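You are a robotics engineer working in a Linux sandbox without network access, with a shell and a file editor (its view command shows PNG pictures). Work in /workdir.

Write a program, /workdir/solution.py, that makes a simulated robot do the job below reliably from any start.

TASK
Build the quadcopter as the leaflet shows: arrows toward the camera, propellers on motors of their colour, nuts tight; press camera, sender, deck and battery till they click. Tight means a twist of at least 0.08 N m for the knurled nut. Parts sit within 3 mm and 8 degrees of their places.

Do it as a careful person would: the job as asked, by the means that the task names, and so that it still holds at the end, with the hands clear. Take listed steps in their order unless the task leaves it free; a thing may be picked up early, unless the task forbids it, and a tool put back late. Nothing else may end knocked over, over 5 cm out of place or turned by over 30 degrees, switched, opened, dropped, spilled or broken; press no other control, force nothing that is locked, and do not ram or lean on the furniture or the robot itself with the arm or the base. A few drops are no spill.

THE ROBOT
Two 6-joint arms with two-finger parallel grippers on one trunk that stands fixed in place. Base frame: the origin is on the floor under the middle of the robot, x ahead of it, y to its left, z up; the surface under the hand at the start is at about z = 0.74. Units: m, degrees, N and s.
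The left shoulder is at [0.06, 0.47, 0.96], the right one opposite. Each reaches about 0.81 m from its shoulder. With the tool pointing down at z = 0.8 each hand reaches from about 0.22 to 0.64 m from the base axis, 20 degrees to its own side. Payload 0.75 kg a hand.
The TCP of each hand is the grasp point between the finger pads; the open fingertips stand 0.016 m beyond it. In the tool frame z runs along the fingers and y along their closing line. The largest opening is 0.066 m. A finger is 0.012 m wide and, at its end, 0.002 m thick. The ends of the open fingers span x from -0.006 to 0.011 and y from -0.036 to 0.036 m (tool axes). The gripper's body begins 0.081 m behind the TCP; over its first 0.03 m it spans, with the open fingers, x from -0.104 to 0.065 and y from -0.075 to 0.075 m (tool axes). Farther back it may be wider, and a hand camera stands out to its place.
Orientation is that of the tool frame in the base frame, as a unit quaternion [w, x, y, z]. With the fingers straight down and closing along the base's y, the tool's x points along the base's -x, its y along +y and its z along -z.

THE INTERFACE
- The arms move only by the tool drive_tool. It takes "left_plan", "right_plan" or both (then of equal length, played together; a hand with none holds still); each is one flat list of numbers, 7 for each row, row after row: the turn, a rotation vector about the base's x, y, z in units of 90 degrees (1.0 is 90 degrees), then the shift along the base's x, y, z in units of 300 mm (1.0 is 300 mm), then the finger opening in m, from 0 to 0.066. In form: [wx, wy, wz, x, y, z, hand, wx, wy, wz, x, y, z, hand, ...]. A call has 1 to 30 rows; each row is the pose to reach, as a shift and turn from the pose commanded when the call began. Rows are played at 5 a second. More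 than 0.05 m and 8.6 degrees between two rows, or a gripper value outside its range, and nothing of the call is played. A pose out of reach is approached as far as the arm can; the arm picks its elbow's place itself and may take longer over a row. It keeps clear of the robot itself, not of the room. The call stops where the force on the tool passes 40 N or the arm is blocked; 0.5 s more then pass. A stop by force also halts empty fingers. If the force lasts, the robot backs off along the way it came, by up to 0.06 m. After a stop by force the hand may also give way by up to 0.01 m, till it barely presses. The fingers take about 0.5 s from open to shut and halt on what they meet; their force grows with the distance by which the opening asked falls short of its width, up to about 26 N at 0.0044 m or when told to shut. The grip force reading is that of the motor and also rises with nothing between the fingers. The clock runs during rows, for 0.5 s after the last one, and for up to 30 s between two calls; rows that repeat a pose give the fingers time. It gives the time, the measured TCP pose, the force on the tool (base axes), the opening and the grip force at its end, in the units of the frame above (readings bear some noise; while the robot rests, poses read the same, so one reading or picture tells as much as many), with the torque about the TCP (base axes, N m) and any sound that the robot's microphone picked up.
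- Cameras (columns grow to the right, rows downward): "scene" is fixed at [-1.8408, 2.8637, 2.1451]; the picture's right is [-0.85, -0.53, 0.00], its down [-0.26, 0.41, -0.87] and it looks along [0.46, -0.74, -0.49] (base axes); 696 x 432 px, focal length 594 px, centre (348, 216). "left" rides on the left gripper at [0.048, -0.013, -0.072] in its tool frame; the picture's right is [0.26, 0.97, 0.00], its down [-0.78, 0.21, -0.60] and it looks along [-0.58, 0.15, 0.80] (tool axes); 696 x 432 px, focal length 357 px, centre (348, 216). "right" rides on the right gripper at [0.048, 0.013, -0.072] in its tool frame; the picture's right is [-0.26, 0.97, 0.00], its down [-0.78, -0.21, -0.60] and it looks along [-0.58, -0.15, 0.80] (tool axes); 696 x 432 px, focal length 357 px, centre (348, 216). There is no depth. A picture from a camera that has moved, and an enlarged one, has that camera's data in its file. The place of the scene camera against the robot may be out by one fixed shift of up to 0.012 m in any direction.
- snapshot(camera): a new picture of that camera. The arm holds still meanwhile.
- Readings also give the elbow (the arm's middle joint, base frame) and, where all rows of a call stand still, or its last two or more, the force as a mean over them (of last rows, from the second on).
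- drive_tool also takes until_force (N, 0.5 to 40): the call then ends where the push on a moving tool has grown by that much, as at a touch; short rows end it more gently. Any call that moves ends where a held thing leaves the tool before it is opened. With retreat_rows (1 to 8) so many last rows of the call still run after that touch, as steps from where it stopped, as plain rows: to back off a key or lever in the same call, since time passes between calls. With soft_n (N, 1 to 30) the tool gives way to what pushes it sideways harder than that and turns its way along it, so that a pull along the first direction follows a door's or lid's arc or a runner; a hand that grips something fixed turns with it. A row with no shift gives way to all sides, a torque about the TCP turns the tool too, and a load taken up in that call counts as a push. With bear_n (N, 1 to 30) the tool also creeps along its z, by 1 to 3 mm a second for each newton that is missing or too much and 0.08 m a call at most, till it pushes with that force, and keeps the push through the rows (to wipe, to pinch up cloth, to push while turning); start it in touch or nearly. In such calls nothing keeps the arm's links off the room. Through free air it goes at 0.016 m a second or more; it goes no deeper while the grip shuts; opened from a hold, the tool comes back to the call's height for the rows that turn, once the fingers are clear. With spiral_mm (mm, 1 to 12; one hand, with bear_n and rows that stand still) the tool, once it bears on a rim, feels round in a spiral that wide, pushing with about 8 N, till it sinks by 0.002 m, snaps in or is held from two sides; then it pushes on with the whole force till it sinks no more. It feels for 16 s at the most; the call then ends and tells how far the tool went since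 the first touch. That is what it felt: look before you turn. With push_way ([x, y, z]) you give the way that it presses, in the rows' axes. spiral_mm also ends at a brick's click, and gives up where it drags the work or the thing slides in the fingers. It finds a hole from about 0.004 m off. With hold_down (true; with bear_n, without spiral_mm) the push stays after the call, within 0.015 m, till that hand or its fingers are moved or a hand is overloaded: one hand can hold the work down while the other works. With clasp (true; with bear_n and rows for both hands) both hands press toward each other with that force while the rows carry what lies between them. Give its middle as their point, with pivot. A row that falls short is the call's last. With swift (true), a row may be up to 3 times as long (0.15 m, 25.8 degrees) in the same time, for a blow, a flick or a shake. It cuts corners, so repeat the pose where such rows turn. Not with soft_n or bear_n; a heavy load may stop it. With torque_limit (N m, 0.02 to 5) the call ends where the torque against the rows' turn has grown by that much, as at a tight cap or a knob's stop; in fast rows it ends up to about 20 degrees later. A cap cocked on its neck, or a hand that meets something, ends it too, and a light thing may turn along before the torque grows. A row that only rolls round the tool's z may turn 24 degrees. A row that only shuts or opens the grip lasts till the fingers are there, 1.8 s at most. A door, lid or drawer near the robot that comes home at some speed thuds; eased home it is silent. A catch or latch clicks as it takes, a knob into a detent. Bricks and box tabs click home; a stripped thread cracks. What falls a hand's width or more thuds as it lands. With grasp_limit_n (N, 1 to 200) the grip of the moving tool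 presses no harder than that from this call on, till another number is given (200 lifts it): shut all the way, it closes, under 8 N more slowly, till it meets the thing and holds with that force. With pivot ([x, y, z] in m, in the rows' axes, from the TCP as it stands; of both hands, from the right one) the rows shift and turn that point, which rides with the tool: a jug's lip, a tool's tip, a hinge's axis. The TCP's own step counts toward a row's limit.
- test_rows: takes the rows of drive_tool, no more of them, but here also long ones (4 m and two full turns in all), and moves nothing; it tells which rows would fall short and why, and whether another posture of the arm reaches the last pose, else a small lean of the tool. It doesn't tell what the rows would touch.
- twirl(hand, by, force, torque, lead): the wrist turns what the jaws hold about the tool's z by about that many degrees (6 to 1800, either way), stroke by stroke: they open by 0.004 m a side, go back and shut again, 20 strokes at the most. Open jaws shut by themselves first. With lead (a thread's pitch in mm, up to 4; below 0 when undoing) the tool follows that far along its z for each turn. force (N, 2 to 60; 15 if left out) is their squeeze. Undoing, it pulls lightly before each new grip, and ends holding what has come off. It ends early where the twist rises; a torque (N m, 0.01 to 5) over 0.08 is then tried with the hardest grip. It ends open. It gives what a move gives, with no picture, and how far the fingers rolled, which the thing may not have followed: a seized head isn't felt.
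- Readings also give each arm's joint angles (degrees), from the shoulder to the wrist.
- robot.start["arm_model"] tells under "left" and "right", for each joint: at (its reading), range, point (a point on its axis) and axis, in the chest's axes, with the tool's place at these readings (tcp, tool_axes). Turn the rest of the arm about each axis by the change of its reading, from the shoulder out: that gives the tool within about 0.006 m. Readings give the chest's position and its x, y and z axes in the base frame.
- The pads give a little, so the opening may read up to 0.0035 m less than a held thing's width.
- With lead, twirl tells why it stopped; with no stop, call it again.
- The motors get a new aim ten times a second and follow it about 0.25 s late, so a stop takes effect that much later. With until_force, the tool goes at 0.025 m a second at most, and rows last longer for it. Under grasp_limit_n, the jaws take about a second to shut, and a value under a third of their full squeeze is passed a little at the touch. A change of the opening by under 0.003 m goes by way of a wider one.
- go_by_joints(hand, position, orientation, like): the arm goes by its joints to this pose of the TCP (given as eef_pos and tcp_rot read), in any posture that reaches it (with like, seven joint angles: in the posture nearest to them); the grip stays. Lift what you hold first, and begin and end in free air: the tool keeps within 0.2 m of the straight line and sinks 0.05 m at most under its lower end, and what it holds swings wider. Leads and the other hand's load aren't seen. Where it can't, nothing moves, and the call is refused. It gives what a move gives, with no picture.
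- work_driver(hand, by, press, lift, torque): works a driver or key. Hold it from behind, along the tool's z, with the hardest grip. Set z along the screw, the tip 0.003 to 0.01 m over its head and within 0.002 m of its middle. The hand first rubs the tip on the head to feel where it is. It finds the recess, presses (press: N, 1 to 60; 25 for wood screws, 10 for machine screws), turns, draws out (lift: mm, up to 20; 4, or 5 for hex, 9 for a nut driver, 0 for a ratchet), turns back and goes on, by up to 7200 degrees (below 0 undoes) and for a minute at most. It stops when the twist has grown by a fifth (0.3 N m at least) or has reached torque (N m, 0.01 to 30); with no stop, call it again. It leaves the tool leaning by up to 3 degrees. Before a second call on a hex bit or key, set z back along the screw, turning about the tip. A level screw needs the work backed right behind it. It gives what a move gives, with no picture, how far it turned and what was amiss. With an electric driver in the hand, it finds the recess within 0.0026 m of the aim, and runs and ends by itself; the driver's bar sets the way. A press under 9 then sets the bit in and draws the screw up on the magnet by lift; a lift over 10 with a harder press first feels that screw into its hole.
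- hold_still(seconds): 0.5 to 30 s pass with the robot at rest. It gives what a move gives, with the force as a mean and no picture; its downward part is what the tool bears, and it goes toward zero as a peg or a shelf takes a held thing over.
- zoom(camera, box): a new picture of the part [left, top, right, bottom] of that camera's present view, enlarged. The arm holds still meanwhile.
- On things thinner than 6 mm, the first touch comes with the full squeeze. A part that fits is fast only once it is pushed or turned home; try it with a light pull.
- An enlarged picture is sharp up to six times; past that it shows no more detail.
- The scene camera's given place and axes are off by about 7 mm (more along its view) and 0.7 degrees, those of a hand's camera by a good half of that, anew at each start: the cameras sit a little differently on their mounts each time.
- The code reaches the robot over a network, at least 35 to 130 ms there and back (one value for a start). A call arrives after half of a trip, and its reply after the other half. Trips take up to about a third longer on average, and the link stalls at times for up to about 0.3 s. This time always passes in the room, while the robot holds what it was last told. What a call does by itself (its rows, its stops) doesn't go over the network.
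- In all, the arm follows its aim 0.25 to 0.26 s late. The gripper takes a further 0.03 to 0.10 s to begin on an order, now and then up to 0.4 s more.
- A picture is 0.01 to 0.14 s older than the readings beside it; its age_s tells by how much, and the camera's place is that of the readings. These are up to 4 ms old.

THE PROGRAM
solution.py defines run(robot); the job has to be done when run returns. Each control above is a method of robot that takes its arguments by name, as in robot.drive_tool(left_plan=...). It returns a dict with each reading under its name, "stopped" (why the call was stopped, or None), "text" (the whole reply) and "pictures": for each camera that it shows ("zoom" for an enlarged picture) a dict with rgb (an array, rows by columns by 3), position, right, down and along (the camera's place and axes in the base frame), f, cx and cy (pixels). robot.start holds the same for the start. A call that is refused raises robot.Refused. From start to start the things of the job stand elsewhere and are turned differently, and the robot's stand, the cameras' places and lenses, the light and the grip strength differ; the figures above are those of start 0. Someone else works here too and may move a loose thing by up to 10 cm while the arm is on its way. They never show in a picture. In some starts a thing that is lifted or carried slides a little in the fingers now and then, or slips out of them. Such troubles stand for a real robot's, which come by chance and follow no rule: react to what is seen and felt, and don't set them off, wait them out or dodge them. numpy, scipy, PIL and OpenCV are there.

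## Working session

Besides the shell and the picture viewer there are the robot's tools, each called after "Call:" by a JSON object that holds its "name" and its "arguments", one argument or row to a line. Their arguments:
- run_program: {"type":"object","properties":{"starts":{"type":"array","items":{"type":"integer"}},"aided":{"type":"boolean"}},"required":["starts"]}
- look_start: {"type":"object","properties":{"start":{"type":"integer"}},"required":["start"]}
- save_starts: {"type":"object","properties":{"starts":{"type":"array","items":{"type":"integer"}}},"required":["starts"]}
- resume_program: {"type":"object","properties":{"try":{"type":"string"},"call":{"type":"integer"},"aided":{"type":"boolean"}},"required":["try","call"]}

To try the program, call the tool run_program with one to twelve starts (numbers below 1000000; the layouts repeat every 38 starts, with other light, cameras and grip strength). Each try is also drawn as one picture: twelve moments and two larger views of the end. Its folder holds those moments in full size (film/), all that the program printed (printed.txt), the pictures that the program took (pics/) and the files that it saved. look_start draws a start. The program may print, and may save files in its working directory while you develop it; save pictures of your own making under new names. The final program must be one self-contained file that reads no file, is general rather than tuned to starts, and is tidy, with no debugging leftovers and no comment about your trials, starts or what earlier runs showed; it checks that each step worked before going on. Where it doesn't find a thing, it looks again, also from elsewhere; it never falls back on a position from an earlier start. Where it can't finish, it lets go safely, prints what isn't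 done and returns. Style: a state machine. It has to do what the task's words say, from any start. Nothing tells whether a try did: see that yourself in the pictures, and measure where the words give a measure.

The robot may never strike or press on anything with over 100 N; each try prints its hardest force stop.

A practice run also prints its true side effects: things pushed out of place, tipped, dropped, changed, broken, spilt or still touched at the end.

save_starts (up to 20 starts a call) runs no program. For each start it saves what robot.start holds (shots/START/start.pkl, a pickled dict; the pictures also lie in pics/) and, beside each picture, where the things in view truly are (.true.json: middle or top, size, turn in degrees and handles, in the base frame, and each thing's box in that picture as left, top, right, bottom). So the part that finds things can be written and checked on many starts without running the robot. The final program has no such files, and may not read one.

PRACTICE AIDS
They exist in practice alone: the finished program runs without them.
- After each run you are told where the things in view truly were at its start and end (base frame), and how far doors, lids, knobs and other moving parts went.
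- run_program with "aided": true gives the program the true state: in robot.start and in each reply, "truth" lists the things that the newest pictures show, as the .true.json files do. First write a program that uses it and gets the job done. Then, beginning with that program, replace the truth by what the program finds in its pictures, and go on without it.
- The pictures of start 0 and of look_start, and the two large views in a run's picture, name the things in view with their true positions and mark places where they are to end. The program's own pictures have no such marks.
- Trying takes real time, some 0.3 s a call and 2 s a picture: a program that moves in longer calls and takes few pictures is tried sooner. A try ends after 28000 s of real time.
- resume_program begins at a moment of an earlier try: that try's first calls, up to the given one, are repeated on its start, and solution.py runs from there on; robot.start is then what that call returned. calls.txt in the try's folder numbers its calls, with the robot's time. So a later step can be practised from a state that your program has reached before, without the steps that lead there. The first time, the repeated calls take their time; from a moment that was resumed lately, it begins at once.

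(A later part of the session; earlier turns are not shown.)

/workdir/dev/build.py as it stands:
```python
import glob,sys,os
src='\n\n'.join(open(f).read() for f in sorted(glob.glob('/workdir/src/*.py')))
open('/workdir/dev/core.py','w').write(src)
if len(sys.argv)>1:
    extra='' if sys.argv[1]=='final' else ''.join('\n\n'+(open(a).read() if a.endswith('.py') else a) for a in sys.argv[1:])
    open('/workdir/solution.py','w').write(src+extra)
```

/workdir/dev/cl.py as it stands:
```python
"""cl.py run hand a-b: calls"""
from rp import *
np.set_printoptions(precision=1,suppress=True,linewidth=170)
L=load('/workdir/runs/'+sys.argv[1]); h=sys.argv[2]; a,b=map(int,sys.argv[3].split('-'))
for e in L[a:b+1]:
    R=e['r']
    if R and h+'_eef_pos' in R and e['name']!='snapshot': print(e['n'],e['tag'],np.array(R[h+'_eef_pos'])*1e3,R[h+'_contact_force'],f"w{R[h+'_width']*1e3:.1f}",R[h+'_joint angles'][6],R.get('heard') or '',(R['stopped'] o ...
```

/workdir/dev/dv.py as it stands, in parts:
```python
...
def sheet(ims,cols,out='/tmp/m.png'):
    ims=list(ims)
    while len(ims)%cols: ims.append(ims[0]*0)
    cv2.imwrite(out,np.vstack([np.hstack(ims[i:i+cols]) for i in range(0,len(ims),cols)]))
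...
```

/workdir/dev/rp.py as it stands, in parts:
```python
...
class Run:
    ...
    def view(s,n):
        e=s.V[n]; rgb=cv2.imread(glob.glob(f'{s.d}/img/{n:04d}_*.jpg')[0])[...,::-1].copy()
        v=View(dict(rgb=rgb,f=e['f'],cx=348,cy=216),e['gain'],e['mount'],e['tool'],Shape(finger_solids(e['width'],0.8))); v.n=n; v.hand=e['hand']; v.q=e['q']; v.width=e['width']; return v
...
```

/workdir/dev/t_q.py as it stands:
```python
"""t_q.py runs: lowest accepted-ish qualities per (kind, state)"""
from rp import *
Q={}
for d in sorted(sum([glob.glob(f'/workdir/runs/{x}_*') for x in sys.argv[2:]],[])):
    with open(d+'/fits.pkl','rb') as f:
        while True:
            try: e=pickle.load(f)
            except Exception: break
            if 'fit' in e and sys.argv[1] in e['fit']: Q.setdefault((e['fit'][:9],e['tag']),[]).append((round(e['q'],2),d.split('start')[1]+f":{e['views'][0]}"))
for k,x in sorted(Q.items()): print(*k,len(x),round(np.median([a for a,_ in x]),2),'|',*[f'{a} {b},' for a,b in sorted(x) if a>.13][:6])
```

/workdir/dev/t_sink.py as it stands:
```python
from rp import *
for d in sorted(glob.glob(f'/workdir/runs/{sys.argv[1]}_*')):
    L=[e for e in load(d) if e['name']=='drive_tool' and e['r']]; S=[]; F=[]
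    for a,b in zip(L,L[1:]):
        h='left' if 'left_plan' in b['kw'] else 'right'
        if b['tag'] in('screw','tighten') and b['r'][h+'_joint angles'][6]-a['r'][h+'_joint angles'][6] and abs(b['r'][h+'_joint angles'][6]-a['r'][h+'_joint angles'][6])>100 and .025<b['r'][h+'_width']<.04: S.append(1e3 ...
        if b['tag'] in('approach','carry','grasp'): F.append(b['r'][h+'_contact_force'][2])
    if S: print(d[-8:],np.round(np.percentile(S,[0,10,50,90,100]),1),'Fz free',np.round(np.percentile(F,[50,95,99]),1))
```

View /tmp/m.png

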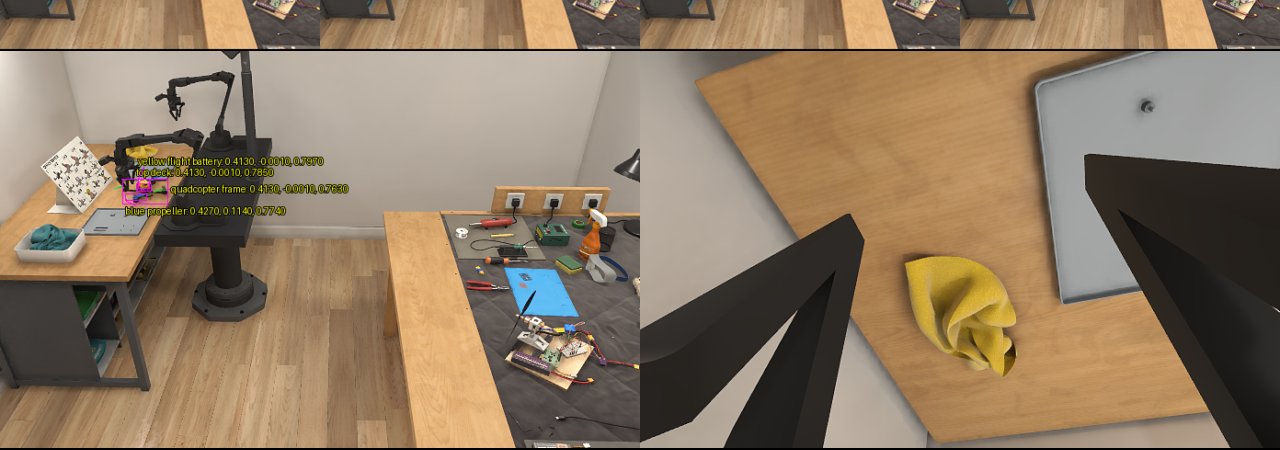

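```bash
cd /workdir; ls runs/00[1-6]*/pics/*zoom*.png 2>/dev/null | head -20
```

```text
runs/005_start0/pics/004_zoom.png
runs/005_start0/pics/005_zoom.png
runs/005_start0/pics/006_zoom.png
runs/005_start0/pics/007_zoom.png
runs/005_start0/pics/008_zoom.png
runs/005_start0/pics/009_zoom.png
runs/006_start0/pics/003_zoom.png
runs/006_start0/pics/004_zoom.png
runs/006_start0/pics/005_zoom.png
runs/006_start0/pics/006_zoom.png
runs/006_start0/pics/007_zoom.png
runs/006_start0/pics/008_zoom.png
runs/006_start0/pics/009_zoom.png
runs/006_start0/pics/010_zoom.png
runs/006_start0/pics/011_zoom.png
runs/006_start0/pics/012_zoom.png
runs/006_start0/pics/013_zoom.png
runs/006_start0/pics/019_zoom.png
runs/006_start0/pics/022_zoom.png
runs/006_start0/pics/025_zoom.png
```

```bash
cd /workdir/dev; cat > t_x.py <<'E'
from rp import *
ims=[cv2.imread(f'/workdir/runs/006_start0/pics/{n:03d}_zoom.png') for n in (7,9,10,11,12,13)]
r=Run('026_start68'); ns=[n for n in r.V if r.V[n]['tag']=='check']
ims+=[r.view(n).rgb[...,::-1][:,100:600] for n in ns[:2]]
sheet([cv2.resize(i,(380,380*i.shape[0]//i.shape[1]))[:380] if False else cv2.resize(i,(380,340)) for i in ims],4)
E
python t_x.py
```

```text
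(no output)
```

View /tmp/m.png

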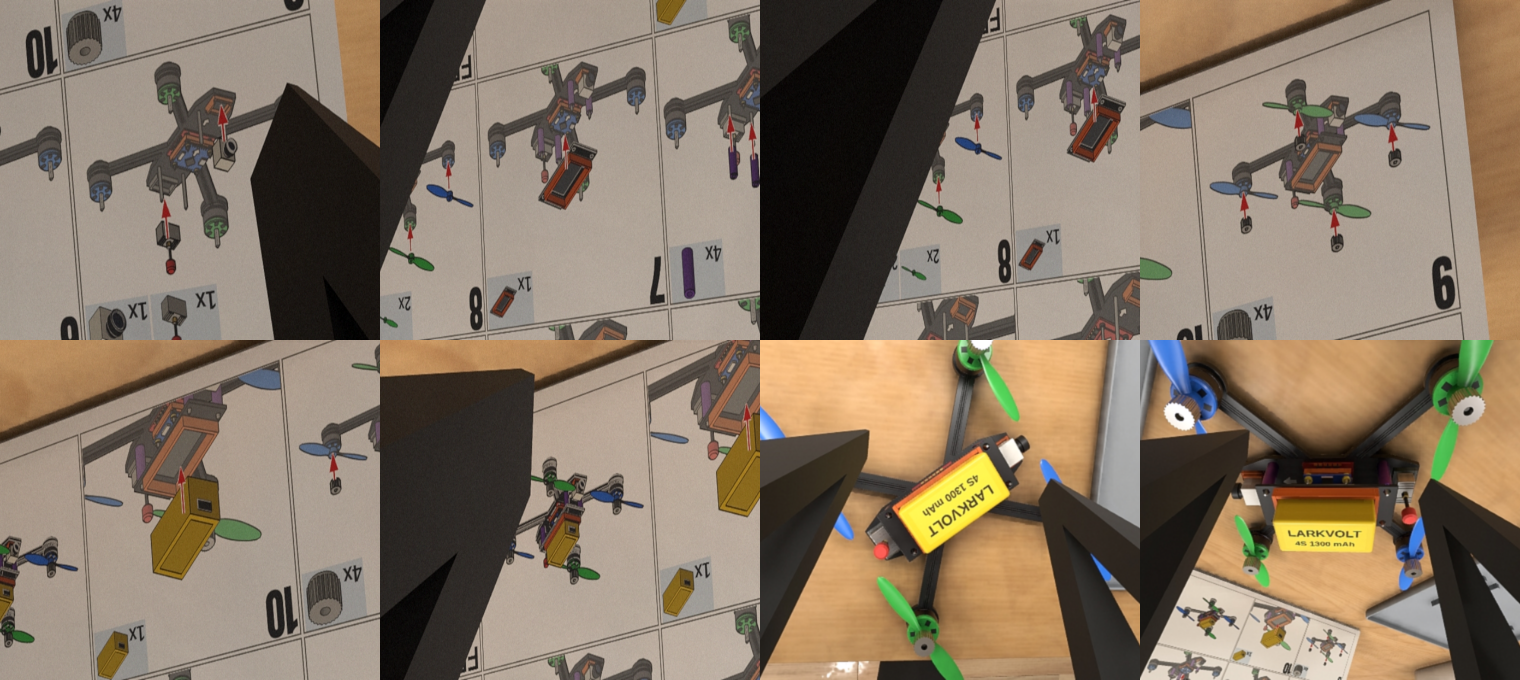

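```bash
cd /workdir/dev; python build.py dbg.py; cp -r ../src ../old/src_027
```

```text
(no output)
```

Call:
{"name": "run_program", "arguments": {
  "starts": [116,118,119,120,121,124,128,130,136,141,145,146],
  "aided": true
}}

```text
start 116: the program ran to its end; ended at 1400 s after 1271 calls; force stops 0; side effects: none; picture: runs/027_start116/film.png
truly, at the start (base frame, m): quadcopter frame middle [0.478, -0.093, 0.763], turned -90.0 degrees; red power board middle [0.353, 0.14, 0.754], turned -3.0 degrees; orange stack spacer middle [0.423, 0.137, 0.753], turned -93.0 degrees; blue flight board middle [0.493, 0.133, 0.754], turned -93.0 degrees; purple standoff middle [0.382, 0.087, 0.758], turned 64.0 degrees; purple standoff middle [0.394, 0.322, 0.758], turned 30.0 degrees; purple standoff middle [0.322, 0.26, 0.758], turned 135.0 degrees; green propeller middle [0.487, -0.464, 0.756], turned -95.0 degrees; blue propeller middle [0.553, -0.464, 0.756], turned -86.0 degrees; green propeller middle [0.421, -0.463, 0.756], turned -97.0 degrees; top deck middle [0.51, 0.278, 0.757], turned -93.0 degrees; yellow flight battery middle [0.566, 0.151, 0.759], turned -179.0 degrees; knurled nut middle [0.627, -0.407, 0.746], turned 86.0 degrees; knurled nut middle [0.61, 0.011, 0.746], turned -45.0 degrees; grey electronics tray middle [0.451, 0.205, 0.747], turned -93.0 degrees; grey propeller tray middle [0.455, -0.438, 0.749], turned -90.0 degrees
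truly, at the end (base frame, m): quadcopter frame middle [0.385, -0.037, 0.763], turned -1.0 degrees; red power board middle [0.385, -0.037, 0.754], turned -1.0 degrees; orange stack spacer middle [0.385, -0.036, 0.759], turned 179.0 degrees; blue flight board middle [0.385, -0.037, 0.765], turned -1.0 degrees; purple standoff middle [0.367, -0.082, 0.765], turned -152.0 degrees; purple standoff middle [0.369, 0.009, 0.765], turned -9.0 degrees; blue propeller middle [0.469, 0.043, 0.774], turned -180.0 degrees; green propeller middle [0.305, 0.047, 0.774], turned -180.0 degrees; blue propeller middle [0.301, -0.117, 0.774], turned -1.0 degrees; green propeller middle [0.465, -0.121, 0.774], turned -180.0 degrees; white flight camera middle [0.383, -0.106, 0.761], turned -1.0 degrees; silver video sender middle [0.387, 0.027, 0.773], turned -1.0 degrees; top deck middle [0.385, -0.037, 0.785], turned -1.0 degrees; yellow flight battery middle [0.385, -0.037, 0.797], turned 179.0 degrees; knurled nut middle [0.301, -0.117, 0.784], turned -161.0 degrees; knurled nut middle [0.465, -0.121, 0.784], turned 80.0 degrees
left 0 3443s cpu 202

start 118: the program ran to its end; ended at 634 s after 592 calls; force stops 1, the hardest at 40 N; side effects: none; picture: runs/027_start118/film.png
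truly, at the start (base frame, m): quadcopter frame middle [0.552, -0.094, 0.763], turned -85.0 degrees; red power board middle [0.41, 0.115, 0.754], turned 0.0 degrees; orange stack spacer middle [0.48, 0.115, 0.753], turned -90.0 degrees; blue flight board middle [0.55, 0.115, 0.754], turned -90.0 degrees; purple standoff middle [0.38, 0.245, 0.758], turned -49.0 degrees; purple standoff middle [0.587, 0.338, 0.754], turned -86.0 degrees; purple standoff middle [0.412, 0.263, 0.758], turned 144.0 degrees; purple standoff middle [0.354, -0.046, 0.754], turned 141.0 degrees; blue propeller middle [0.421, -0.447, 0.756], turned -86.0 degrees; green propeller middle [0.553, -0.452, 0.756], turned -97.0 degrees; blue propeller middle [0.619, -0.454, 0.756], turned -88.0 degrees; green propeller middle [0.487, -0.449, 0.756], turned -99.0 degrees; white flight camera middle [0.378, -0.165, 0.75], turned -8.0 degrees; silver video sender middle [0.602, 0.092, 0.766], turned -155.0 degrees; top deck middle [0.531, 0.228, 0.755], turned -22.0 degrees; yellow flight battery middle [0.514, 0.341, 0.755], turned 96.0 degrees
truly, at the end (base frame, m): quadcopter frame middle [0.41, -0.184, 0.763], turned 91.0 degrees; red power board middle [0.41, -0.184, 0.754], turned 91.0 degrees; orange stack spacer middle [0.409, -0.183, 0.759], turned -89.0 degrees; blue flight board middle [0.41, -0.184, 0.765], turned 90.0 degrees; purple standoff middle [0.456, -0.201, 0.765], turned -123.0 degrees; purple standoff middle [0.364, -0.201, 0.765], turned -129.0 degrees; blue propeller middle [0.493, -0.265, 0.774], turned -89.0 degrees; green propeller middle [0.547, -0.452, 0.756], turned -97.0 degrees; blue propeller middle [0.613, -0.455, 0.756], turned -88.0 degrees; green propeller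 middle [0.491, -0.101, 0.774], turned -90.0 degrees; white flight camera middle [0.479, -0.183, 0.761], turned 91.0 degrees; top deck middle [0.442, -0.175, 0.787], turned 84.0 degrees; yellow flight battery middle [0.514, 0.341, 0.755], turned 96.0 degrees; knurled nut middle [0.382, -0.267, 0.746], turned 112.0 degrees; knurled nut middle [0.379, -0.451, 0.75], turned -103.0 degrees; knurled nut middle [0.649, -0.35, 0.75], turned -23.0 degrees
left 7 1416s cpu 107

start 119: the program ran to its end; ended at 1280 s after 1110 calls; force stops 0; side effects: none; picture: runs/027_start119/film.png
truly, at the start (base frame, m): quadcopter frame middle [0.522, -0.008, 0.763], turned 180.0 degrees; red power board middle [0.36, 0.265, 0.754], turned 0.0 degrees; orange stack spacer middle [0.43, 0.265, 0.753], turned -90.0 degrees; blue flight board middle [0.5, 0.265, 0.754], turned -90.0 degrees; purple standoff middle [0.278, 0.405, 0.754], turned -17.0 degrees; purple standoff middle [0.32, 0.454, 0.758], turned -87.0 degrees; purple standoff middle [0.596, 0.233, 0.758], turned -147.0 degrees; blue propeller middle [0.383, -0.283, 0.756], turned -83.0 degrees; green propeller middle [0.515, -0.282, 0.756], turned -94.0 degrees; blue propeller middle [0.581, -0.281, 0.756], turned -85.0 degrees; green propeller middle [0.449, -0.282, 0.756], turned -96.0 degrees; white flight camera middle [0.349, -0.088, 0.75], turned 60.0 degrees; silver video sender middle [0.392, -0.042, 0.762], turned -139.0 degrees; top deck middle [0.395, 0.494, 0.746], turned -84.0 degrees; yellow flight battery middle [0.333, 0.162, 0.755], turned 100.0 degrees; knurled nut middle [0.398, 0.14, 0.746], turned 88.0 degrees
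truly, at the end (base frame, m): quadcopter frame middle [0.394, 0.046, 0.763], turned -63.0 degrees; purple standoff middle [0.427, 0.082, 0.765], turned -125.0 degrees; purple standoff middle [0.442, 0.052, 0.765], turned -83.0 degrees; blue propeller middle [0.504, 0.01, 0.774], turned -63.0 degrees; green propeller middle [0.43, 0.156, 0.774], turned 116.0 degrees; blue propeller middle [0.284, 0.083, 0.774], turned 118.0 degrees; green propeller middle [0.357, -0.063, 0.774], turned 116.0 degrees; silver video sender middle [0.451, 0.075, 0.773], turned 117.0 degrees; top deck middle [0.394, 0.046, 0.785], turned 117.0 degrees; yellow flight battery middle [0.394, 0.046, 0.797], turned 117.0 degrees; knurled nut middle [0.43, 0.156, 0.784], turned -13.0 degrees; knurled nut middle [0.357, -0.064, 0.784], turned -98.0 degrees; knurled nut middle [0.504, 0.01, 0.784], turned 23.0 degrees; knurled nut middle [0.284, 0.083, 0.784], turned -86.0 degrees; grey electronics tray middle [0.455, 0.335, 0.747], turned -90.0 degrees; grey propeller tray middle [0.477, -0.258, 0.749], turned -90.0 degrees
left 0 3050s cpu 156

start 120: the program ran to its end; ended at 1202 s after 968 calls; force stops 0; side effects: none; picture: runs/027_start120/film.png
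truly, at the start (base frame, m): quadcopter frame middle [0.502, 0.06, 0.763], turned -178.0 degrees; red power board middle [0.36, 0.265, 0.754], turned 0.0 degrees; orange stack spacer middle [0.43, 0.265, 0.753], turned -90.0 degrees; blue flight board middle [0.5, 0.265, 0.754], turned -90.0 degrees; purple standoff middle [0.576, 0.276, 0.758], turned -156.0 degrees; purple standoff middle [0.463, 0.441, 0.758], turned -78.0 degrees; purple standoff middle [0.508, 0.504, 0.754], turned -29.0 degrees; purple standoff middle [0.481, 0.336, 0.758], turned -78.0 degrees; blue propeller middle [0.349, -0.292, 0.756], turned -87.0 degrees; green propeller middle [0.481, -0.299, 0.756], turned -98.0 degrees; blue propeller middle [0.547, -0.303, 0.756], turned -89.0 degrees; green propeller middle [0.415, -0.295, 0.756], turned -100.0 degrees; white flight camera middle [0.355, 0.121, 0.75], turned 97.0 degrees; silver video sender middle [0.541, 0.236, 0.766], turned -75.0 degrees; top deck middle [0.389, 0.526, 0.746], turned 91.0 degrees; yellow flight battery middle [0.551, 0.366, 0.759], turned 77.0 degrees
truly, at the end (base frame, m): quadcopter frame middle [0.354, -0.027, 0.763], turned 177.0 degrees; red power board middle [0.354, -0.027, 0.754], turned 177.0 degrees; orange stack spacer middle [0.354, -0.027, 0.759], turned 87.0 degrees; blue flight board middle [0.354, -0.027, 0.765], turned 177.0 degrees; purple standoff middle [0.339, 0.02, 0.765], turned 128.0 degrees; purple standoff middle [0.335, -0.072, 0.765], turned 90.0 degrees; purple standoff middle [0.369, -0.073, 0.765], turned 146.0 degrees; blue propeller middle [0.441, 0.051, 0.774], turned 176.0 degrees; green propeller middle [0.432, -0.113, 0.774], turned 176.0 degrees; blue propeller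 middle [0.268, -0.104, 0.774], turned 177.0 degrees; green propeller middle [0.276, 0.059, 0.774], turned 177.0 degrees; white flight camera middle [0.358, 0.042, 0.761], turned 177.0 degrees; silver video sender middle [0.351, -0.091, 0.773], turned 179.0 degrees; top deck middle [0.354, -0.027, 0.785], turned -3.0 degrees; yellow flight battery middle [0.354, -0.027, 0.797], turned -3.0 degrees; knurled nut middle [0.44, 0.051, 0.784], turned 139.0 degrees
left 0 2587s cpu 150

start 121: the program ran to its end; ended at 1417 s after 1249 calls; force stops 0; side effects: none; picture: runs/027_start121/film.png
truly, at the start (base frame, m): quadcopter frame middle [0.443, -0.063, 0.763], turned 80.0 degrees; orange stack spacer middle [0.38, 0.165, 0.753], turned -90.0 degrees; blue flight board middle [0.45, 0.165, 0.754], turned -90.0 degrees; purple standoff middle [0.432, 0.378, 0.754], turned -80.0 degrees; purple standoff middle [0.6, 0.242, 0.754], turned 47.0 degrees; purple standoff middle [0.408, 0.378, 0.754], turned 82.0 degrees; blue propeller middle [0.329, -0.399, 0.756], turned -81.0 degrees; green propeller middle [0.46, -0.392, 0.756], turned -92.0 degrees; green propeller middle [0.395, -0.395, 0.756], turned -94.0 degrees; white flight camera middle [0.375, 0.436, 0.75], turned 172.0 degrees; top deck middle [0.46, 0.31, 0.757], turned -90.0 degrees; yellow flight battery middle [0.511, 0.229, 0.759], turned 83.0 degrees; knurled nut middle [0.433, -0.229, 0.746], turned -165.0 degrees; grey electronics tray middle [0.405, 0.235, 0.747], turned -90.0 degrees; grey propeller tray middle [0.426, -0.369, 0.749], turned -87.0 degrees; quadcopter leaflet middle [0.712, -0.048, 0.873], turned -89.0 degrees
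truly, at the end (base frame, m): quadcopter frame middle [0.356, -0.1, 0.763], turned -143.0 degrees; red power board middle [0.356, -0.099, 0.754], turned -143.0 degrees; orange stack spacer middle [0.356, -0.1, 0.759], turned 128.0 degrees; blue flight board middle [0.356, -0.1, 0.765], turned -142.0 degrees; purple standoff middle [0.398, -0.126, 0.765], turned -165.0 degrees; purple standoff middle [0.341, -0.053, 0.765], turned 51.0 degrees; blue propeller middle [0.34, -0.214, 0.774], turned -141.0 degrees; green propeller middle [0.241, -0.084, 0.774], turned -141.0 degrees; blue propeller middle [0.371, 0.015, 0.774], turned -143.0 degrees; green propeller middle [0.47, -0.115, 0.774], turned -141.0 degrees; white flight camera middle [0.314, -0.045, 0.761], turned -143.0 degrees; silver video sender middle [0.394, -0.151, 0.773], turned -142.0 degrees; top deck middle [0.356, -0.1, 0.785], turned -143.0 degrees; yellow flight battery middle [0.356, -0.1, 0.797], turned 37.0 degrees; knurled nut middle [0.34, -0.215, 0.784], turned -72.0 degrees; knurled nut middle [0.241, -0.084, 0.784], turned -175.0 degrees
left 0 3225s cpu 181

start 124: the program ran to its end; ended at 1529 s after 1441 calls; force stops 0; side effects: none; picture: runs/027_start124/film.png
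truly, at the start (base frame, m): quadcopter frame middle [0.451, -0.09, 0.763], turned -16.0 degrees; red power board middle [0.36, 0.115, 0.754], turned 0.0 degrees; orange stack spacer middle [0.43, 0.115, 0.753], turned -90.0 degrees; blue flight board middle [0.5, 0.115, 0.754], turned -90.0 degrees; purple standoff middle [0.561, 0.3, 0.758], turned -101.0 degrees; purple standoff middle [0.324, 0.128, 0.749], turned -92.0 degrees; purple standoff middle [0.45, 0.215, 0.758], turned 178.0 degrees; blue propeller middle [0.369, -0.438, 0.756], turned -82.0 degrees; blue propeller middle [0.567, -0.432, 0.756], turned -84.0 degrees; green propeller middle [0.435, -0.436, 0.756], turned -95.0 degrees; white flight camera middle [0.423, 0.34, 0.75], turned -107.0 degrees; top deck middle [0.475, 0.285, 0.755], turned 95.0 degrees; yellow flight battery middle [0.561, 0.194, 0.759], turned -164.0 degrees; knurled nut middle [0.285, -0.245, 0.746], turned 98.0 degrees; knurled nut middle [0.334, -0.503, 0.75], turned -76.0 degrees; knurled nut middle [0.598, -0.089, 0.746], turned -78.0 degrees
truly, at the end (base frame, m): quadcopter frame middle [0.377, -0.061, 0.763], turned 166.0 degrees; red power board middle [0.377, -0.061, 0.754], turned 166.0 degrees; orange stack spacer middle [0.376, -0.061, 0.759], turned -104.0 degrees; blue flight board middle [0.377, -0.061, 0.765], turned 166.0 degrees; purple standoff middle [0.371, -0.012, 0.765], turned -148.0 degrees; purple standoff middle [0.349, -0.101, 0.765], turned 105.0 degrees; blue propeller middle [0.476, -0.001, 0.774], turned 167.0 degrees; green propeller middle [0.436, -0.161, 0.774], turned -13.0 degrees; blue propeller middle [0.277, -0.12, 0.774], turned -12.0 degrees; green propeller middle [0.317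, 0.038, 0.774], turned -13.0 degrees; white flight camera middle [0.394, 0.006, 0.761], turned 166.0 degrees; silver video sender middle [0.361, -0.123, 0.773], turned -14.0 degrees; top deck middle [0.377, -0.061, 0.785], turned 166.0 degrees; yellow flight battery middle [0.377, -0.061, 0.797], turned 166.0 degrees; knurled nut middle [0.476, -0.002, 0.784], turned -75.0 degrees; knurled nut middle [0.277, -0.121, 0.784], turned -30.0 degrees
left 0 3600s cpu 176

start 128: the program ran to its end; ended at 1368 s after 1274 calls; force stops 0; side effects: none; picture: runs/027_start128/film.png
truly, at the start (base frame, m): quadcopter frame middle [0.471, -0.022, 0.763], turned -139.0 degrees; red power board middle [0.41, 0.215, 0.754], turned 0.0 degrees; orange stack spacer middle [0.48, 0.215, 0.753], turned -90.0 degrees; blue flight board middle [0.55, 0.215, 0.754], turned -90.0 degrees; purple standoff middle [0.313, 0.126, 0.754], turned 75.0 degrees; purple standoff middle [0.335, 0.239, 0.745], turned -49.0 degrees; purple standoff middle [0.327, 0.396, 0.754], turned 130.0 degrees; blue propeller middle [0.398, -0.343, 0.756], turned -82.0 degrees; green propeller middle [0.53, -0.339, 0.756], turned -93.0 degrees; blue propeller middle [0.596, -0.337, 0.756], turned -84.0 degrees; green propeller middle [0.464, -0.341, 0.756], turned -95.0 degrees; white flight camera middle [0.339, 0.315, 0.75], turned -17.0 degrees; silver video sender middle [0.5, 0.281, 0.766], turned 0.0 degrees; top deck middle [0.56, 0.36, 0.757], turned -90.0 degrees; yellow flight battery middle [0.597, 0.285, 0.759], turned 130.0 degrees; knurled nut middle [0.56, -0.242, 0.75], turned 80.0 degrees
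truly, at the end (base frame, m): quadcopter frame middle [0.416, -0.011, 0.763], turned 71.0 degrees; red power board middle [0.416, -0.011, 0.754], turned 71.0 degrees; orange stack spacer middle [0.416, -0.01, 0.759], turned -19.0 degrees; blue flight board middle [0.417, -0.01, 0.765], turned 71.0 degrees; purple standoff middle [0.378, 0.02, 0.765], turned -161.0 degrees; purple standoff middle [0.465, -0.009, 0.765], turned -119.0 degrees; blue propeller middle [0.365, 0.093, 0.774], turned -108.0 degrees; green propeller middle [0.313, -0.062, 0.774], turned 73.0 degrees; green propeller middle [0.52, 0.04, 0.774], turned -109.0 degrees; white flight camera middle [0.482, -0.033, 0.761], turned 72.0 degrees; silver video sender middle [0.356, 0.01, 0.773], turned -111.0 degrees; top deck middle [0.416, -0.011, 0.785], turned 71.0 degrees; yellow flight battery middle [0.416, -0.011, 0.797], turned 71.0 degrees; knurled nut middle [0.52, 0.041, 0.784], turned 168.0 degrees; knurled nut middle [0.365, 0.093, 0.784], turned -16.0 degrees; knurled nut middle [0.312, -0.062, 0.784], turned 137.0 degrees
left 0 3453s cpu 156

start 130: the program ran to its end; ended at 1531 s after 1241 calls; force stops 0; side effects: none; picture: runs/027_start130/film.png
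truly, at the start (base frame, m): quadcopter frame middle [0.545, -0.045, 0.763], turned -60.0 degrees; red power board middle [0.41, 0.165, 0.754], turned 0.0 degrees; orange stack spacer middle [0.48, 0.165, 0.753], turned -90.0 degrees; blue flight board middle [0.55, 0.165, 0.754], turned -90.0 degrees; purple standoff middle [0.449, 0.311, 0.758], turned 149.0 degrees; purple standoff middle [0.418, 0.205, 0.758], turned 164.0 degrees; purple standoff middle [0.323, 0.271, 0.754], turned 135.0 degrees; purple standoff middle [0.565, 0.269, 0.758], turned 13.0 degrees; blue propeller middle [0.406, -0.38, 0.756], turned -84.0 degrees; green propeller middle [0.538, -0.38, 0.756], turned -95.0 degrees; blue propeller middle [0.604, -0.38, 0.756], turned -86.0 degrees; white flight camera middle [0.575, 0.342, 0.754], turned 116.0 degrees; silver video sender middle [0.679, 0.155, 0.762], turned -86.0 degrees; top deck middle [0.486, 0.412, 0.746], turned -85.0 degrees; yellow flight battery middle [0.345, 0.075, 0.755], turned -110.0 degrees; knurled nut middle [0.37, -0.104, 0.746], turned 121.0 degrees
truly, at the end (base frame, m): quadcopter frame middle [0.437, -0.116, 0.767], turned 0.0 degrees; red power board middle [0.437, -0.116, 0.758], turned 0.0 degrees; orange stack spacer middle [0.437, -0.116, 0.763], turned 180.0 degrees; blue flight board middle [0.437, -0.116, 0.769], turned 0.0 degrees; purple standoff middle [0.42, -0.162, 0.771], turned -101.0 degrees; purple standoff middle [0.421, -0.07, 0.767], turned -67.0 degrees; purple standoff middle [0.455, -0.07, 0.767], turned 70.0 degrees; blue propeller middle [0.519, -0.034, 0.774], turned 0.0 degrees; green propeller middle [0.355, -0.033, 0.774], turned 180.0 degrees; blue propeller middle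 [0.355, -0.197, 0.781], turned 0.0 degrees; green propeller middle [0.519, -0.198, 0.781], turned -1.0 degrees; white flight camera middle [0.437, -0.185, 0.768], turned 0.0 degrees; silver video sender middle [0.433, -0.046, 0.779], turned 4.0 degrees; top deck middle [0.437, -0.115, 0.789], turned 0.0 degrees; yellow flight battery middle [0.345, 0.075, 0.755], turned -110.0 degrees; knurled nut middle [0.393, -0.178, 0.746], turned 129.0 degrees
left 5 3360s cpu 279

start 136: the program ran to its end; ended at 1297 s after 1039 calls; force stops 1, the hardest at 55 N; side effects: none; picture: runs/027_start136/film.png
truly, at the start (base frame, m): quadcopter frame middle [0.465, -0.089, 0.763], turned -82.0 degrees; red power board middle [0.36, 0.165, 0.754], turned 0.0 degrees; orange stack spacer middle [0.43, 0.165, 0.753], turned -90.0 degrees; blue flight board middle [0.5, 0.165, 0.754], turned -90.0 degrees; purple standoff middle [0.389, 0.259, 0.758], turned -95.0 degrees; purple standoff middle [0.538, 0.194, 0.758], turned -106.0 degrees; purple standoff middle [0.359, 0.078, 0.754], turned -2.0 degrees; blue propeller middle [0.356, -0.38, 0.756], turned -84.0 degrees; green propeller middle [0.488, -0.38, 0.756], turned -95.0 degrees; blue propeller middle [0.554, -0.38, 0.756], turned -86.0 degrees; green propeller middle [0.422, -0.38, 0.756], turned -97.0 degrees; white flight camera middle [0.303, -0.082, 0.75], turned -94.0 degrees; silver video sender middle [0.603, 0.025, 0.762], turned -95.0 degrees; top deck middle [0.511, 0.336, 0.755], turned -85.0 degrees; yellow flight battery middle [0.518, 0.081, 0.755], turned 91.0 degrees; knurled nut middle [0.616, -0.153, 0.746], turned 91.0 degrees
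truly, at the end (base frame, m): quadcopter frame middle [0.355, -0.002, 0.763], turned -91.0 degrees; red power board middle [0.355, -0.002, 0.754], turned -91.0 degrees; orange stack spacer middle [0.355, -0.002, 0.759], turned 179.0 degrees; blue flight board middle [0.355, -0.002, 0.765], turned -91.0 degrees; purple standoff middle [0.402, 0.015, 0.765], turned -132.0 degrees; purple standoff middle [0.401, -0.019, 0.765], turned 80.0 degrees; purple standoff middle [0.309, 0.015, 0.765], turned 3.0 degrees; blue propeller middle [0.436, -0.085, 0.774], turned -90.0 degrees; green propeller middle [0.438, 0.079, 0.774], turned -91.0 degrees; blue propeller middle [0.274, 0.081, 0.774], turned -90.0 degrees; green propeller middle [0.272, -0.083, 0.774], turned -91.0 degrees; white flight camera middle [0.286, -0.001, 0.761], turned -92.0 degrees; silver video sender middle [0.419, -0.003, 0.773], turned -90.0 degrees; top deck middle [0.355, -0.002, 0.785], turned -91.0 degrees; yellow flight battery middle [0.355, -0.002, 0.797], turned 89.0 degrees; knurled nut middle [0.274, 0.081, 0.784], turned -157.0 degrees
left 0 2750s cpu 201

start 141: the program ran to its end; ended at 1402 s after 1261 calls; force stops 0; side effects: none; picture: runs/027_start141/film.png
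truly, at the start (base frame, m): quadcopter frame middle [0.467, -0.176, 0.763], turned -167.0 degrees; red power board middle [0.36, 0.065, 0.754], turned 0.0 degrees; orange stack spacer middle [0.43, 0.065, 0.753], turned -90.0 degrees; blue flight board middle [0.5, 0.065, 0.754], turned -90.0 degrees; purple standoff middle [0.524, -0.034, 0.754], turned -146.0 degrees; purple standoff middle [0.362, -0.024, 0.754], turned 165.0 degrees; purple standoff middle [0.355, 0.254, 0.758], turned -146.0 degrees; blue propeller middle [0.348, -0.49, 0.756], turned -83.0 degrees; green propeller middle [0.48, -0.487, 0.756], turned -94.0 degrees; blue propeller middle [0.546, -0.486, 0.756], turned -85.0 degrees; green propeller middle [0.414, -0.489, 0.756], turned -96.0 degrees; white flight camera middle [0.273, 0.165, 0.75], turned 137.0 degrees; silver video sender middle [0.479, -0.036, 0.747], turned -2.0 degrees; top deck middle [0.377, 0.132, 0.75], turned 103.0 degrees; yellow flight battery middle [0.52, 0.135, 0.759], turned -90.0 degrees; knurled nut middle [0.629, -0.31, 0.746], turned -137.0 degrees
truly, at the end (base frame, m): quadcopter frame middle [0.347, -0.221, 0.763], turned -1.0 degrees; red power board middle [0.347, -0.221, 0.754], turned -1.0 degrees; orange stack spacer middle [0.347, -0.221, 0.759], turned -91.0 degrees; blue flight board middle [0.347, -0.221, 0.765], turned -1.0 degrees; purple standoff middle [0.365, -0.176, 0.765], turned 115.0 degrees; purple standoff middle [0.362, -0.268, 0.765], turned -42.0 degrees; purple standoff middle [0.331, -0.175, 0.765], turned 143.0 degrees; blue propeller middle [0.431, -0.141, 0.774], turned -2.0 degrees; green propeller middle [0.267, -0.137, 0.774], turned 178.0 degrees; blue propeller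 middle [0.263, -0.301, 0.774], turned -2.0 degrees; green propeller middle [0.427, -0.305, 0.774], turned 178.0 degrees; white flight camera middle [0.345, -0.29, 0.761], turned -2.0 degrees; silver video sender middle [0.348, -0.157, 0.773], turned -1.0 degrees; top deck middle [0.347, -0.221, 0.785], turned 179.0 degrees; yellow flight battery middle [0.347, -0.221, 0.797], turned 179.0 degrees; knurled nut middle [0.427, -0.305, 0.784], turned -126.0 degrees
left 0 3292s cpu 173

start 145: the program ran to its end; ended at 1314 s after 1128 calls; force stops 0; side effects: none; picture: runs/027_start145/film.png
truly, at the start (base frame, m): quadcopter frame middle [0.4, -0.055, 0.763], turned 40.0 degrees; red power board middle [0.36, 0.165, 0.754], turned 0.0 degrees; orange stack spacer middle [0.43, 0.165, 0.753], turned -90.0 degrees; blue flight board middle [0.5, 0.165, 0.754], turned -90.0 degrees; purple standoff middle [0.484, 0.248, 0.758], turned 163.0 degrees; purple standoff middle [0.613, 0.114, 0.754], turned -89.0 degrees; purple standoff middle [0.533, 0.222, 0.758], turned 4.0 degrees; purple standoff middle [0.572, 0.091, 0.754], turned 174.0 degrees; blue propeller middle [0.357, -0.377, 0.756], turned -82.0 degrees; green propeller middle [0.489, -0.372, 0.756], turned -93.0 degrees; blue propeller middle [0.555, -0.37, 0.756], turned -84.0 degrees; green propeller middle [0.423, -0.375, 0.756], turned -95.0 degrees; white flight camera middle [0.568, 0.381, 0.75], turned -174.0 degrees; silver video sender middle [0.402, 0.408, 0.747], turned 10.0 degrees; top deck middle [0.528, 0.329, 0.756], turned 92.0 degrees; yellow flight battery middle [0.475, 0.433, 0.755], turned -147.0 degrees
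truly, at the end (base frame, m): quadcopter frame middle [0.362, 0.0, 0.763], turned -100.0 degrees; red power board middle [0.362, 0.0, 0.754], turned -100.0 degrees; orange stack spacer middle [0.362, 0.0, 0.759], turned 170.0 degrees; blue flight board middle [0.362, 0.0, 0.765], turned -100.0 degrees; purple standoff middle [0.404, -0.025, 0.765], turned -61.0 degrees; purple standoff middle [0.319, 0.024, 0.765], turned -45.0 degrees; purple standoff middle [0.41, 0.009, 0.765], turned 150.0 degrees; blue propeller middle [0.428, -0.095, 0.774], turned -98.0 degrees; green propeller middle [0.457, 0.066, 0.774], turned -100.0 degrees; blue propeller middle [0.295, 0.095, 0.774], turned 80.0 degrees; green propeller middle [0.267, -0.067, 0.774], turned -98.0 degrees; white flight camera middle [0.294, 0.012, 0.761], turned -101.0 degrees; silver video sender middle [0.425, -0.011, 0.773], turned -100.0 degrees; top deck middle [0.362, 0.0, 0.785], turned 80.0 degrees; yellow flight battery middle [0.362, 0.0, 0.797], turned -100.0 degrees; knurled nut middle [0.457, 0.066, 0.784], turned -40.0 degrees
left 0 2877s cpu 162

start 146: the program ran to its end; ended at 1201 s after 1022 calls; force stops 0; side effects: none; picture: runs/027_start146/film.png
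truly, at the start (base frame, m): quadcopter frame middle [0.558, 0.036, 0.763], turned -87.0 degrees; red power board middle [0.397, 0.29, 0.754], turned -8.0 degrees; orange stack spacer middle [0.466, 0.28, 0.753], turned -98.0 degrees; blue flight board middle [0.536, 0.271, 0.754], turned -98.0 degrees; purple standoff middle [0.448, 0.425, 0.758], turned 133.0 degrees; purple standoff middle [0.418, 0.528, 0.754], turned -14.0 degrees; purple standoff middle [0.61, 0.224, 0.758], turned 110.0 degrees; blue propeller middle [0.406, -0.28, 0.756], turned -84.0 degrees; green propeller middle [0.538, -0.28, 0.756], turned -95.0 degrees; blue propeller middle [0.604, -0.28, 0.756], turned -86.0 degrees; green propeller middle [0.472, -0.28, 0.756], turned -97.0 degrees; white flight camera middle [0.627, 0.272, 0.754], turned 176.0 degrees; silver video sender middle [0.355, 0.096, 0.762], turned -123.0 degrees; top deck middle [0.565, 0.413, 0.757], turned -98.0 degrees; yellow flight battery middle [0.565, 0.338, 0.759], turned -98.0 degrees; knurled nut middle [0.334, -0.079, 0.746], turned -19.0 degrees
truly, at the end (base frame, m): quadcopter frame middle [0.426, 0.091, 0.763], turned -92.0 degrees; red power board middle [0.426, 0.091, 0.754], turned -92.0 degrees; orange stack spacer middle [0.426, 0.091, 0.759], turned -2.0 degrees; blue flight board middle [0.426, 0.091, 0.765], turned -92.0 degrees; purple standoff middle [0.381, 0.11, 0.765], turned -163.0 degrees; purple standoff middle [0.471, 0.073, 0.765], turned 138.0 degrees; purple standoff middle [0.473, 0.107, 0.765], turned 102.0 degrees; blue propeller middle [0.505, 0.007, 0.774], turned -92.0 degrees; green propeller middle [0.511, 0.17, 0.774], turned 88.0 degrees; blue propeller middle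 [0.347, 0.176, 0.774], turned -92.0 degrees; green propeller middle [0.341, 0.012, 0.774], turned 88.0 degrees; white flight camera middle [0.357, 0.094, 0.761], turned -93.0 degrees; silver video sender middle [0.49, 0.089, 0.773], turned -91.0 degrees; top deck middle [0.426, 0.091, 0.785], turned -92.0 degrees; yellow flight battery middle [0.426, 0.091, 0.797], turned -92.0 degrees; knurled nut middle [0.341, 0.012, 0.784], turned -20.0 degrees
left 0 2644s cpu 149
```

```bash
cd /workdir; ls; ls dev | head -100; wc -l src/*.py
```

```text
cache
dev
old
pics
runs
shots
solution.py
src
start0
__pycache__
brief.sh
build.py
cases.py
cl.py
core.py
dbg.py
dv.py
ed.py
exp.py
exp_survey.py
fs.py
harness.py
kin.py
lay.py
mf.py
models.py
mont.py
multi.py
nutset.py
parts.py
rec.py
rp.py
seg.py
sm.py
t_a.py
t_band.py
t_bat.py
t_depth.py
t_det.py
t_det2.py
t_det_sum.py
t_fing.py
t_flip.py
t_fric.py
t_grip.py
t_heard.py
t_hyp.py
t_ins.py
t_lost.py
t_lp.py
t_map.py
t_miss.py
t_mount2.py
t_nut.py
t_nut2.py
t_plan.py
t_pull.py
t_q.py
t_rank.py
t_re.py
t_re2.py
t_screw.py
t_see.py
t_show.py
t_side.py
t_sink.py
t_small.py
t_thr.py
t_tub.py
t_tub2.py
t_turn.py
t_why.py
t_wide.py
t_x.py
tn.py
tr.py
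   190 src/a_geom.py
   153 src/b_solids.py
   311 src/c_shapes.py
   260 src/d_vision.py
   168 src/e_arm.py
   247 src/f_find.py
    34 src/g_calib.py
   273 src/h_room.py
   314 src/i_plan.py
   102 src/j_hand.py
   602 src/k_job.py
  2654 total
```

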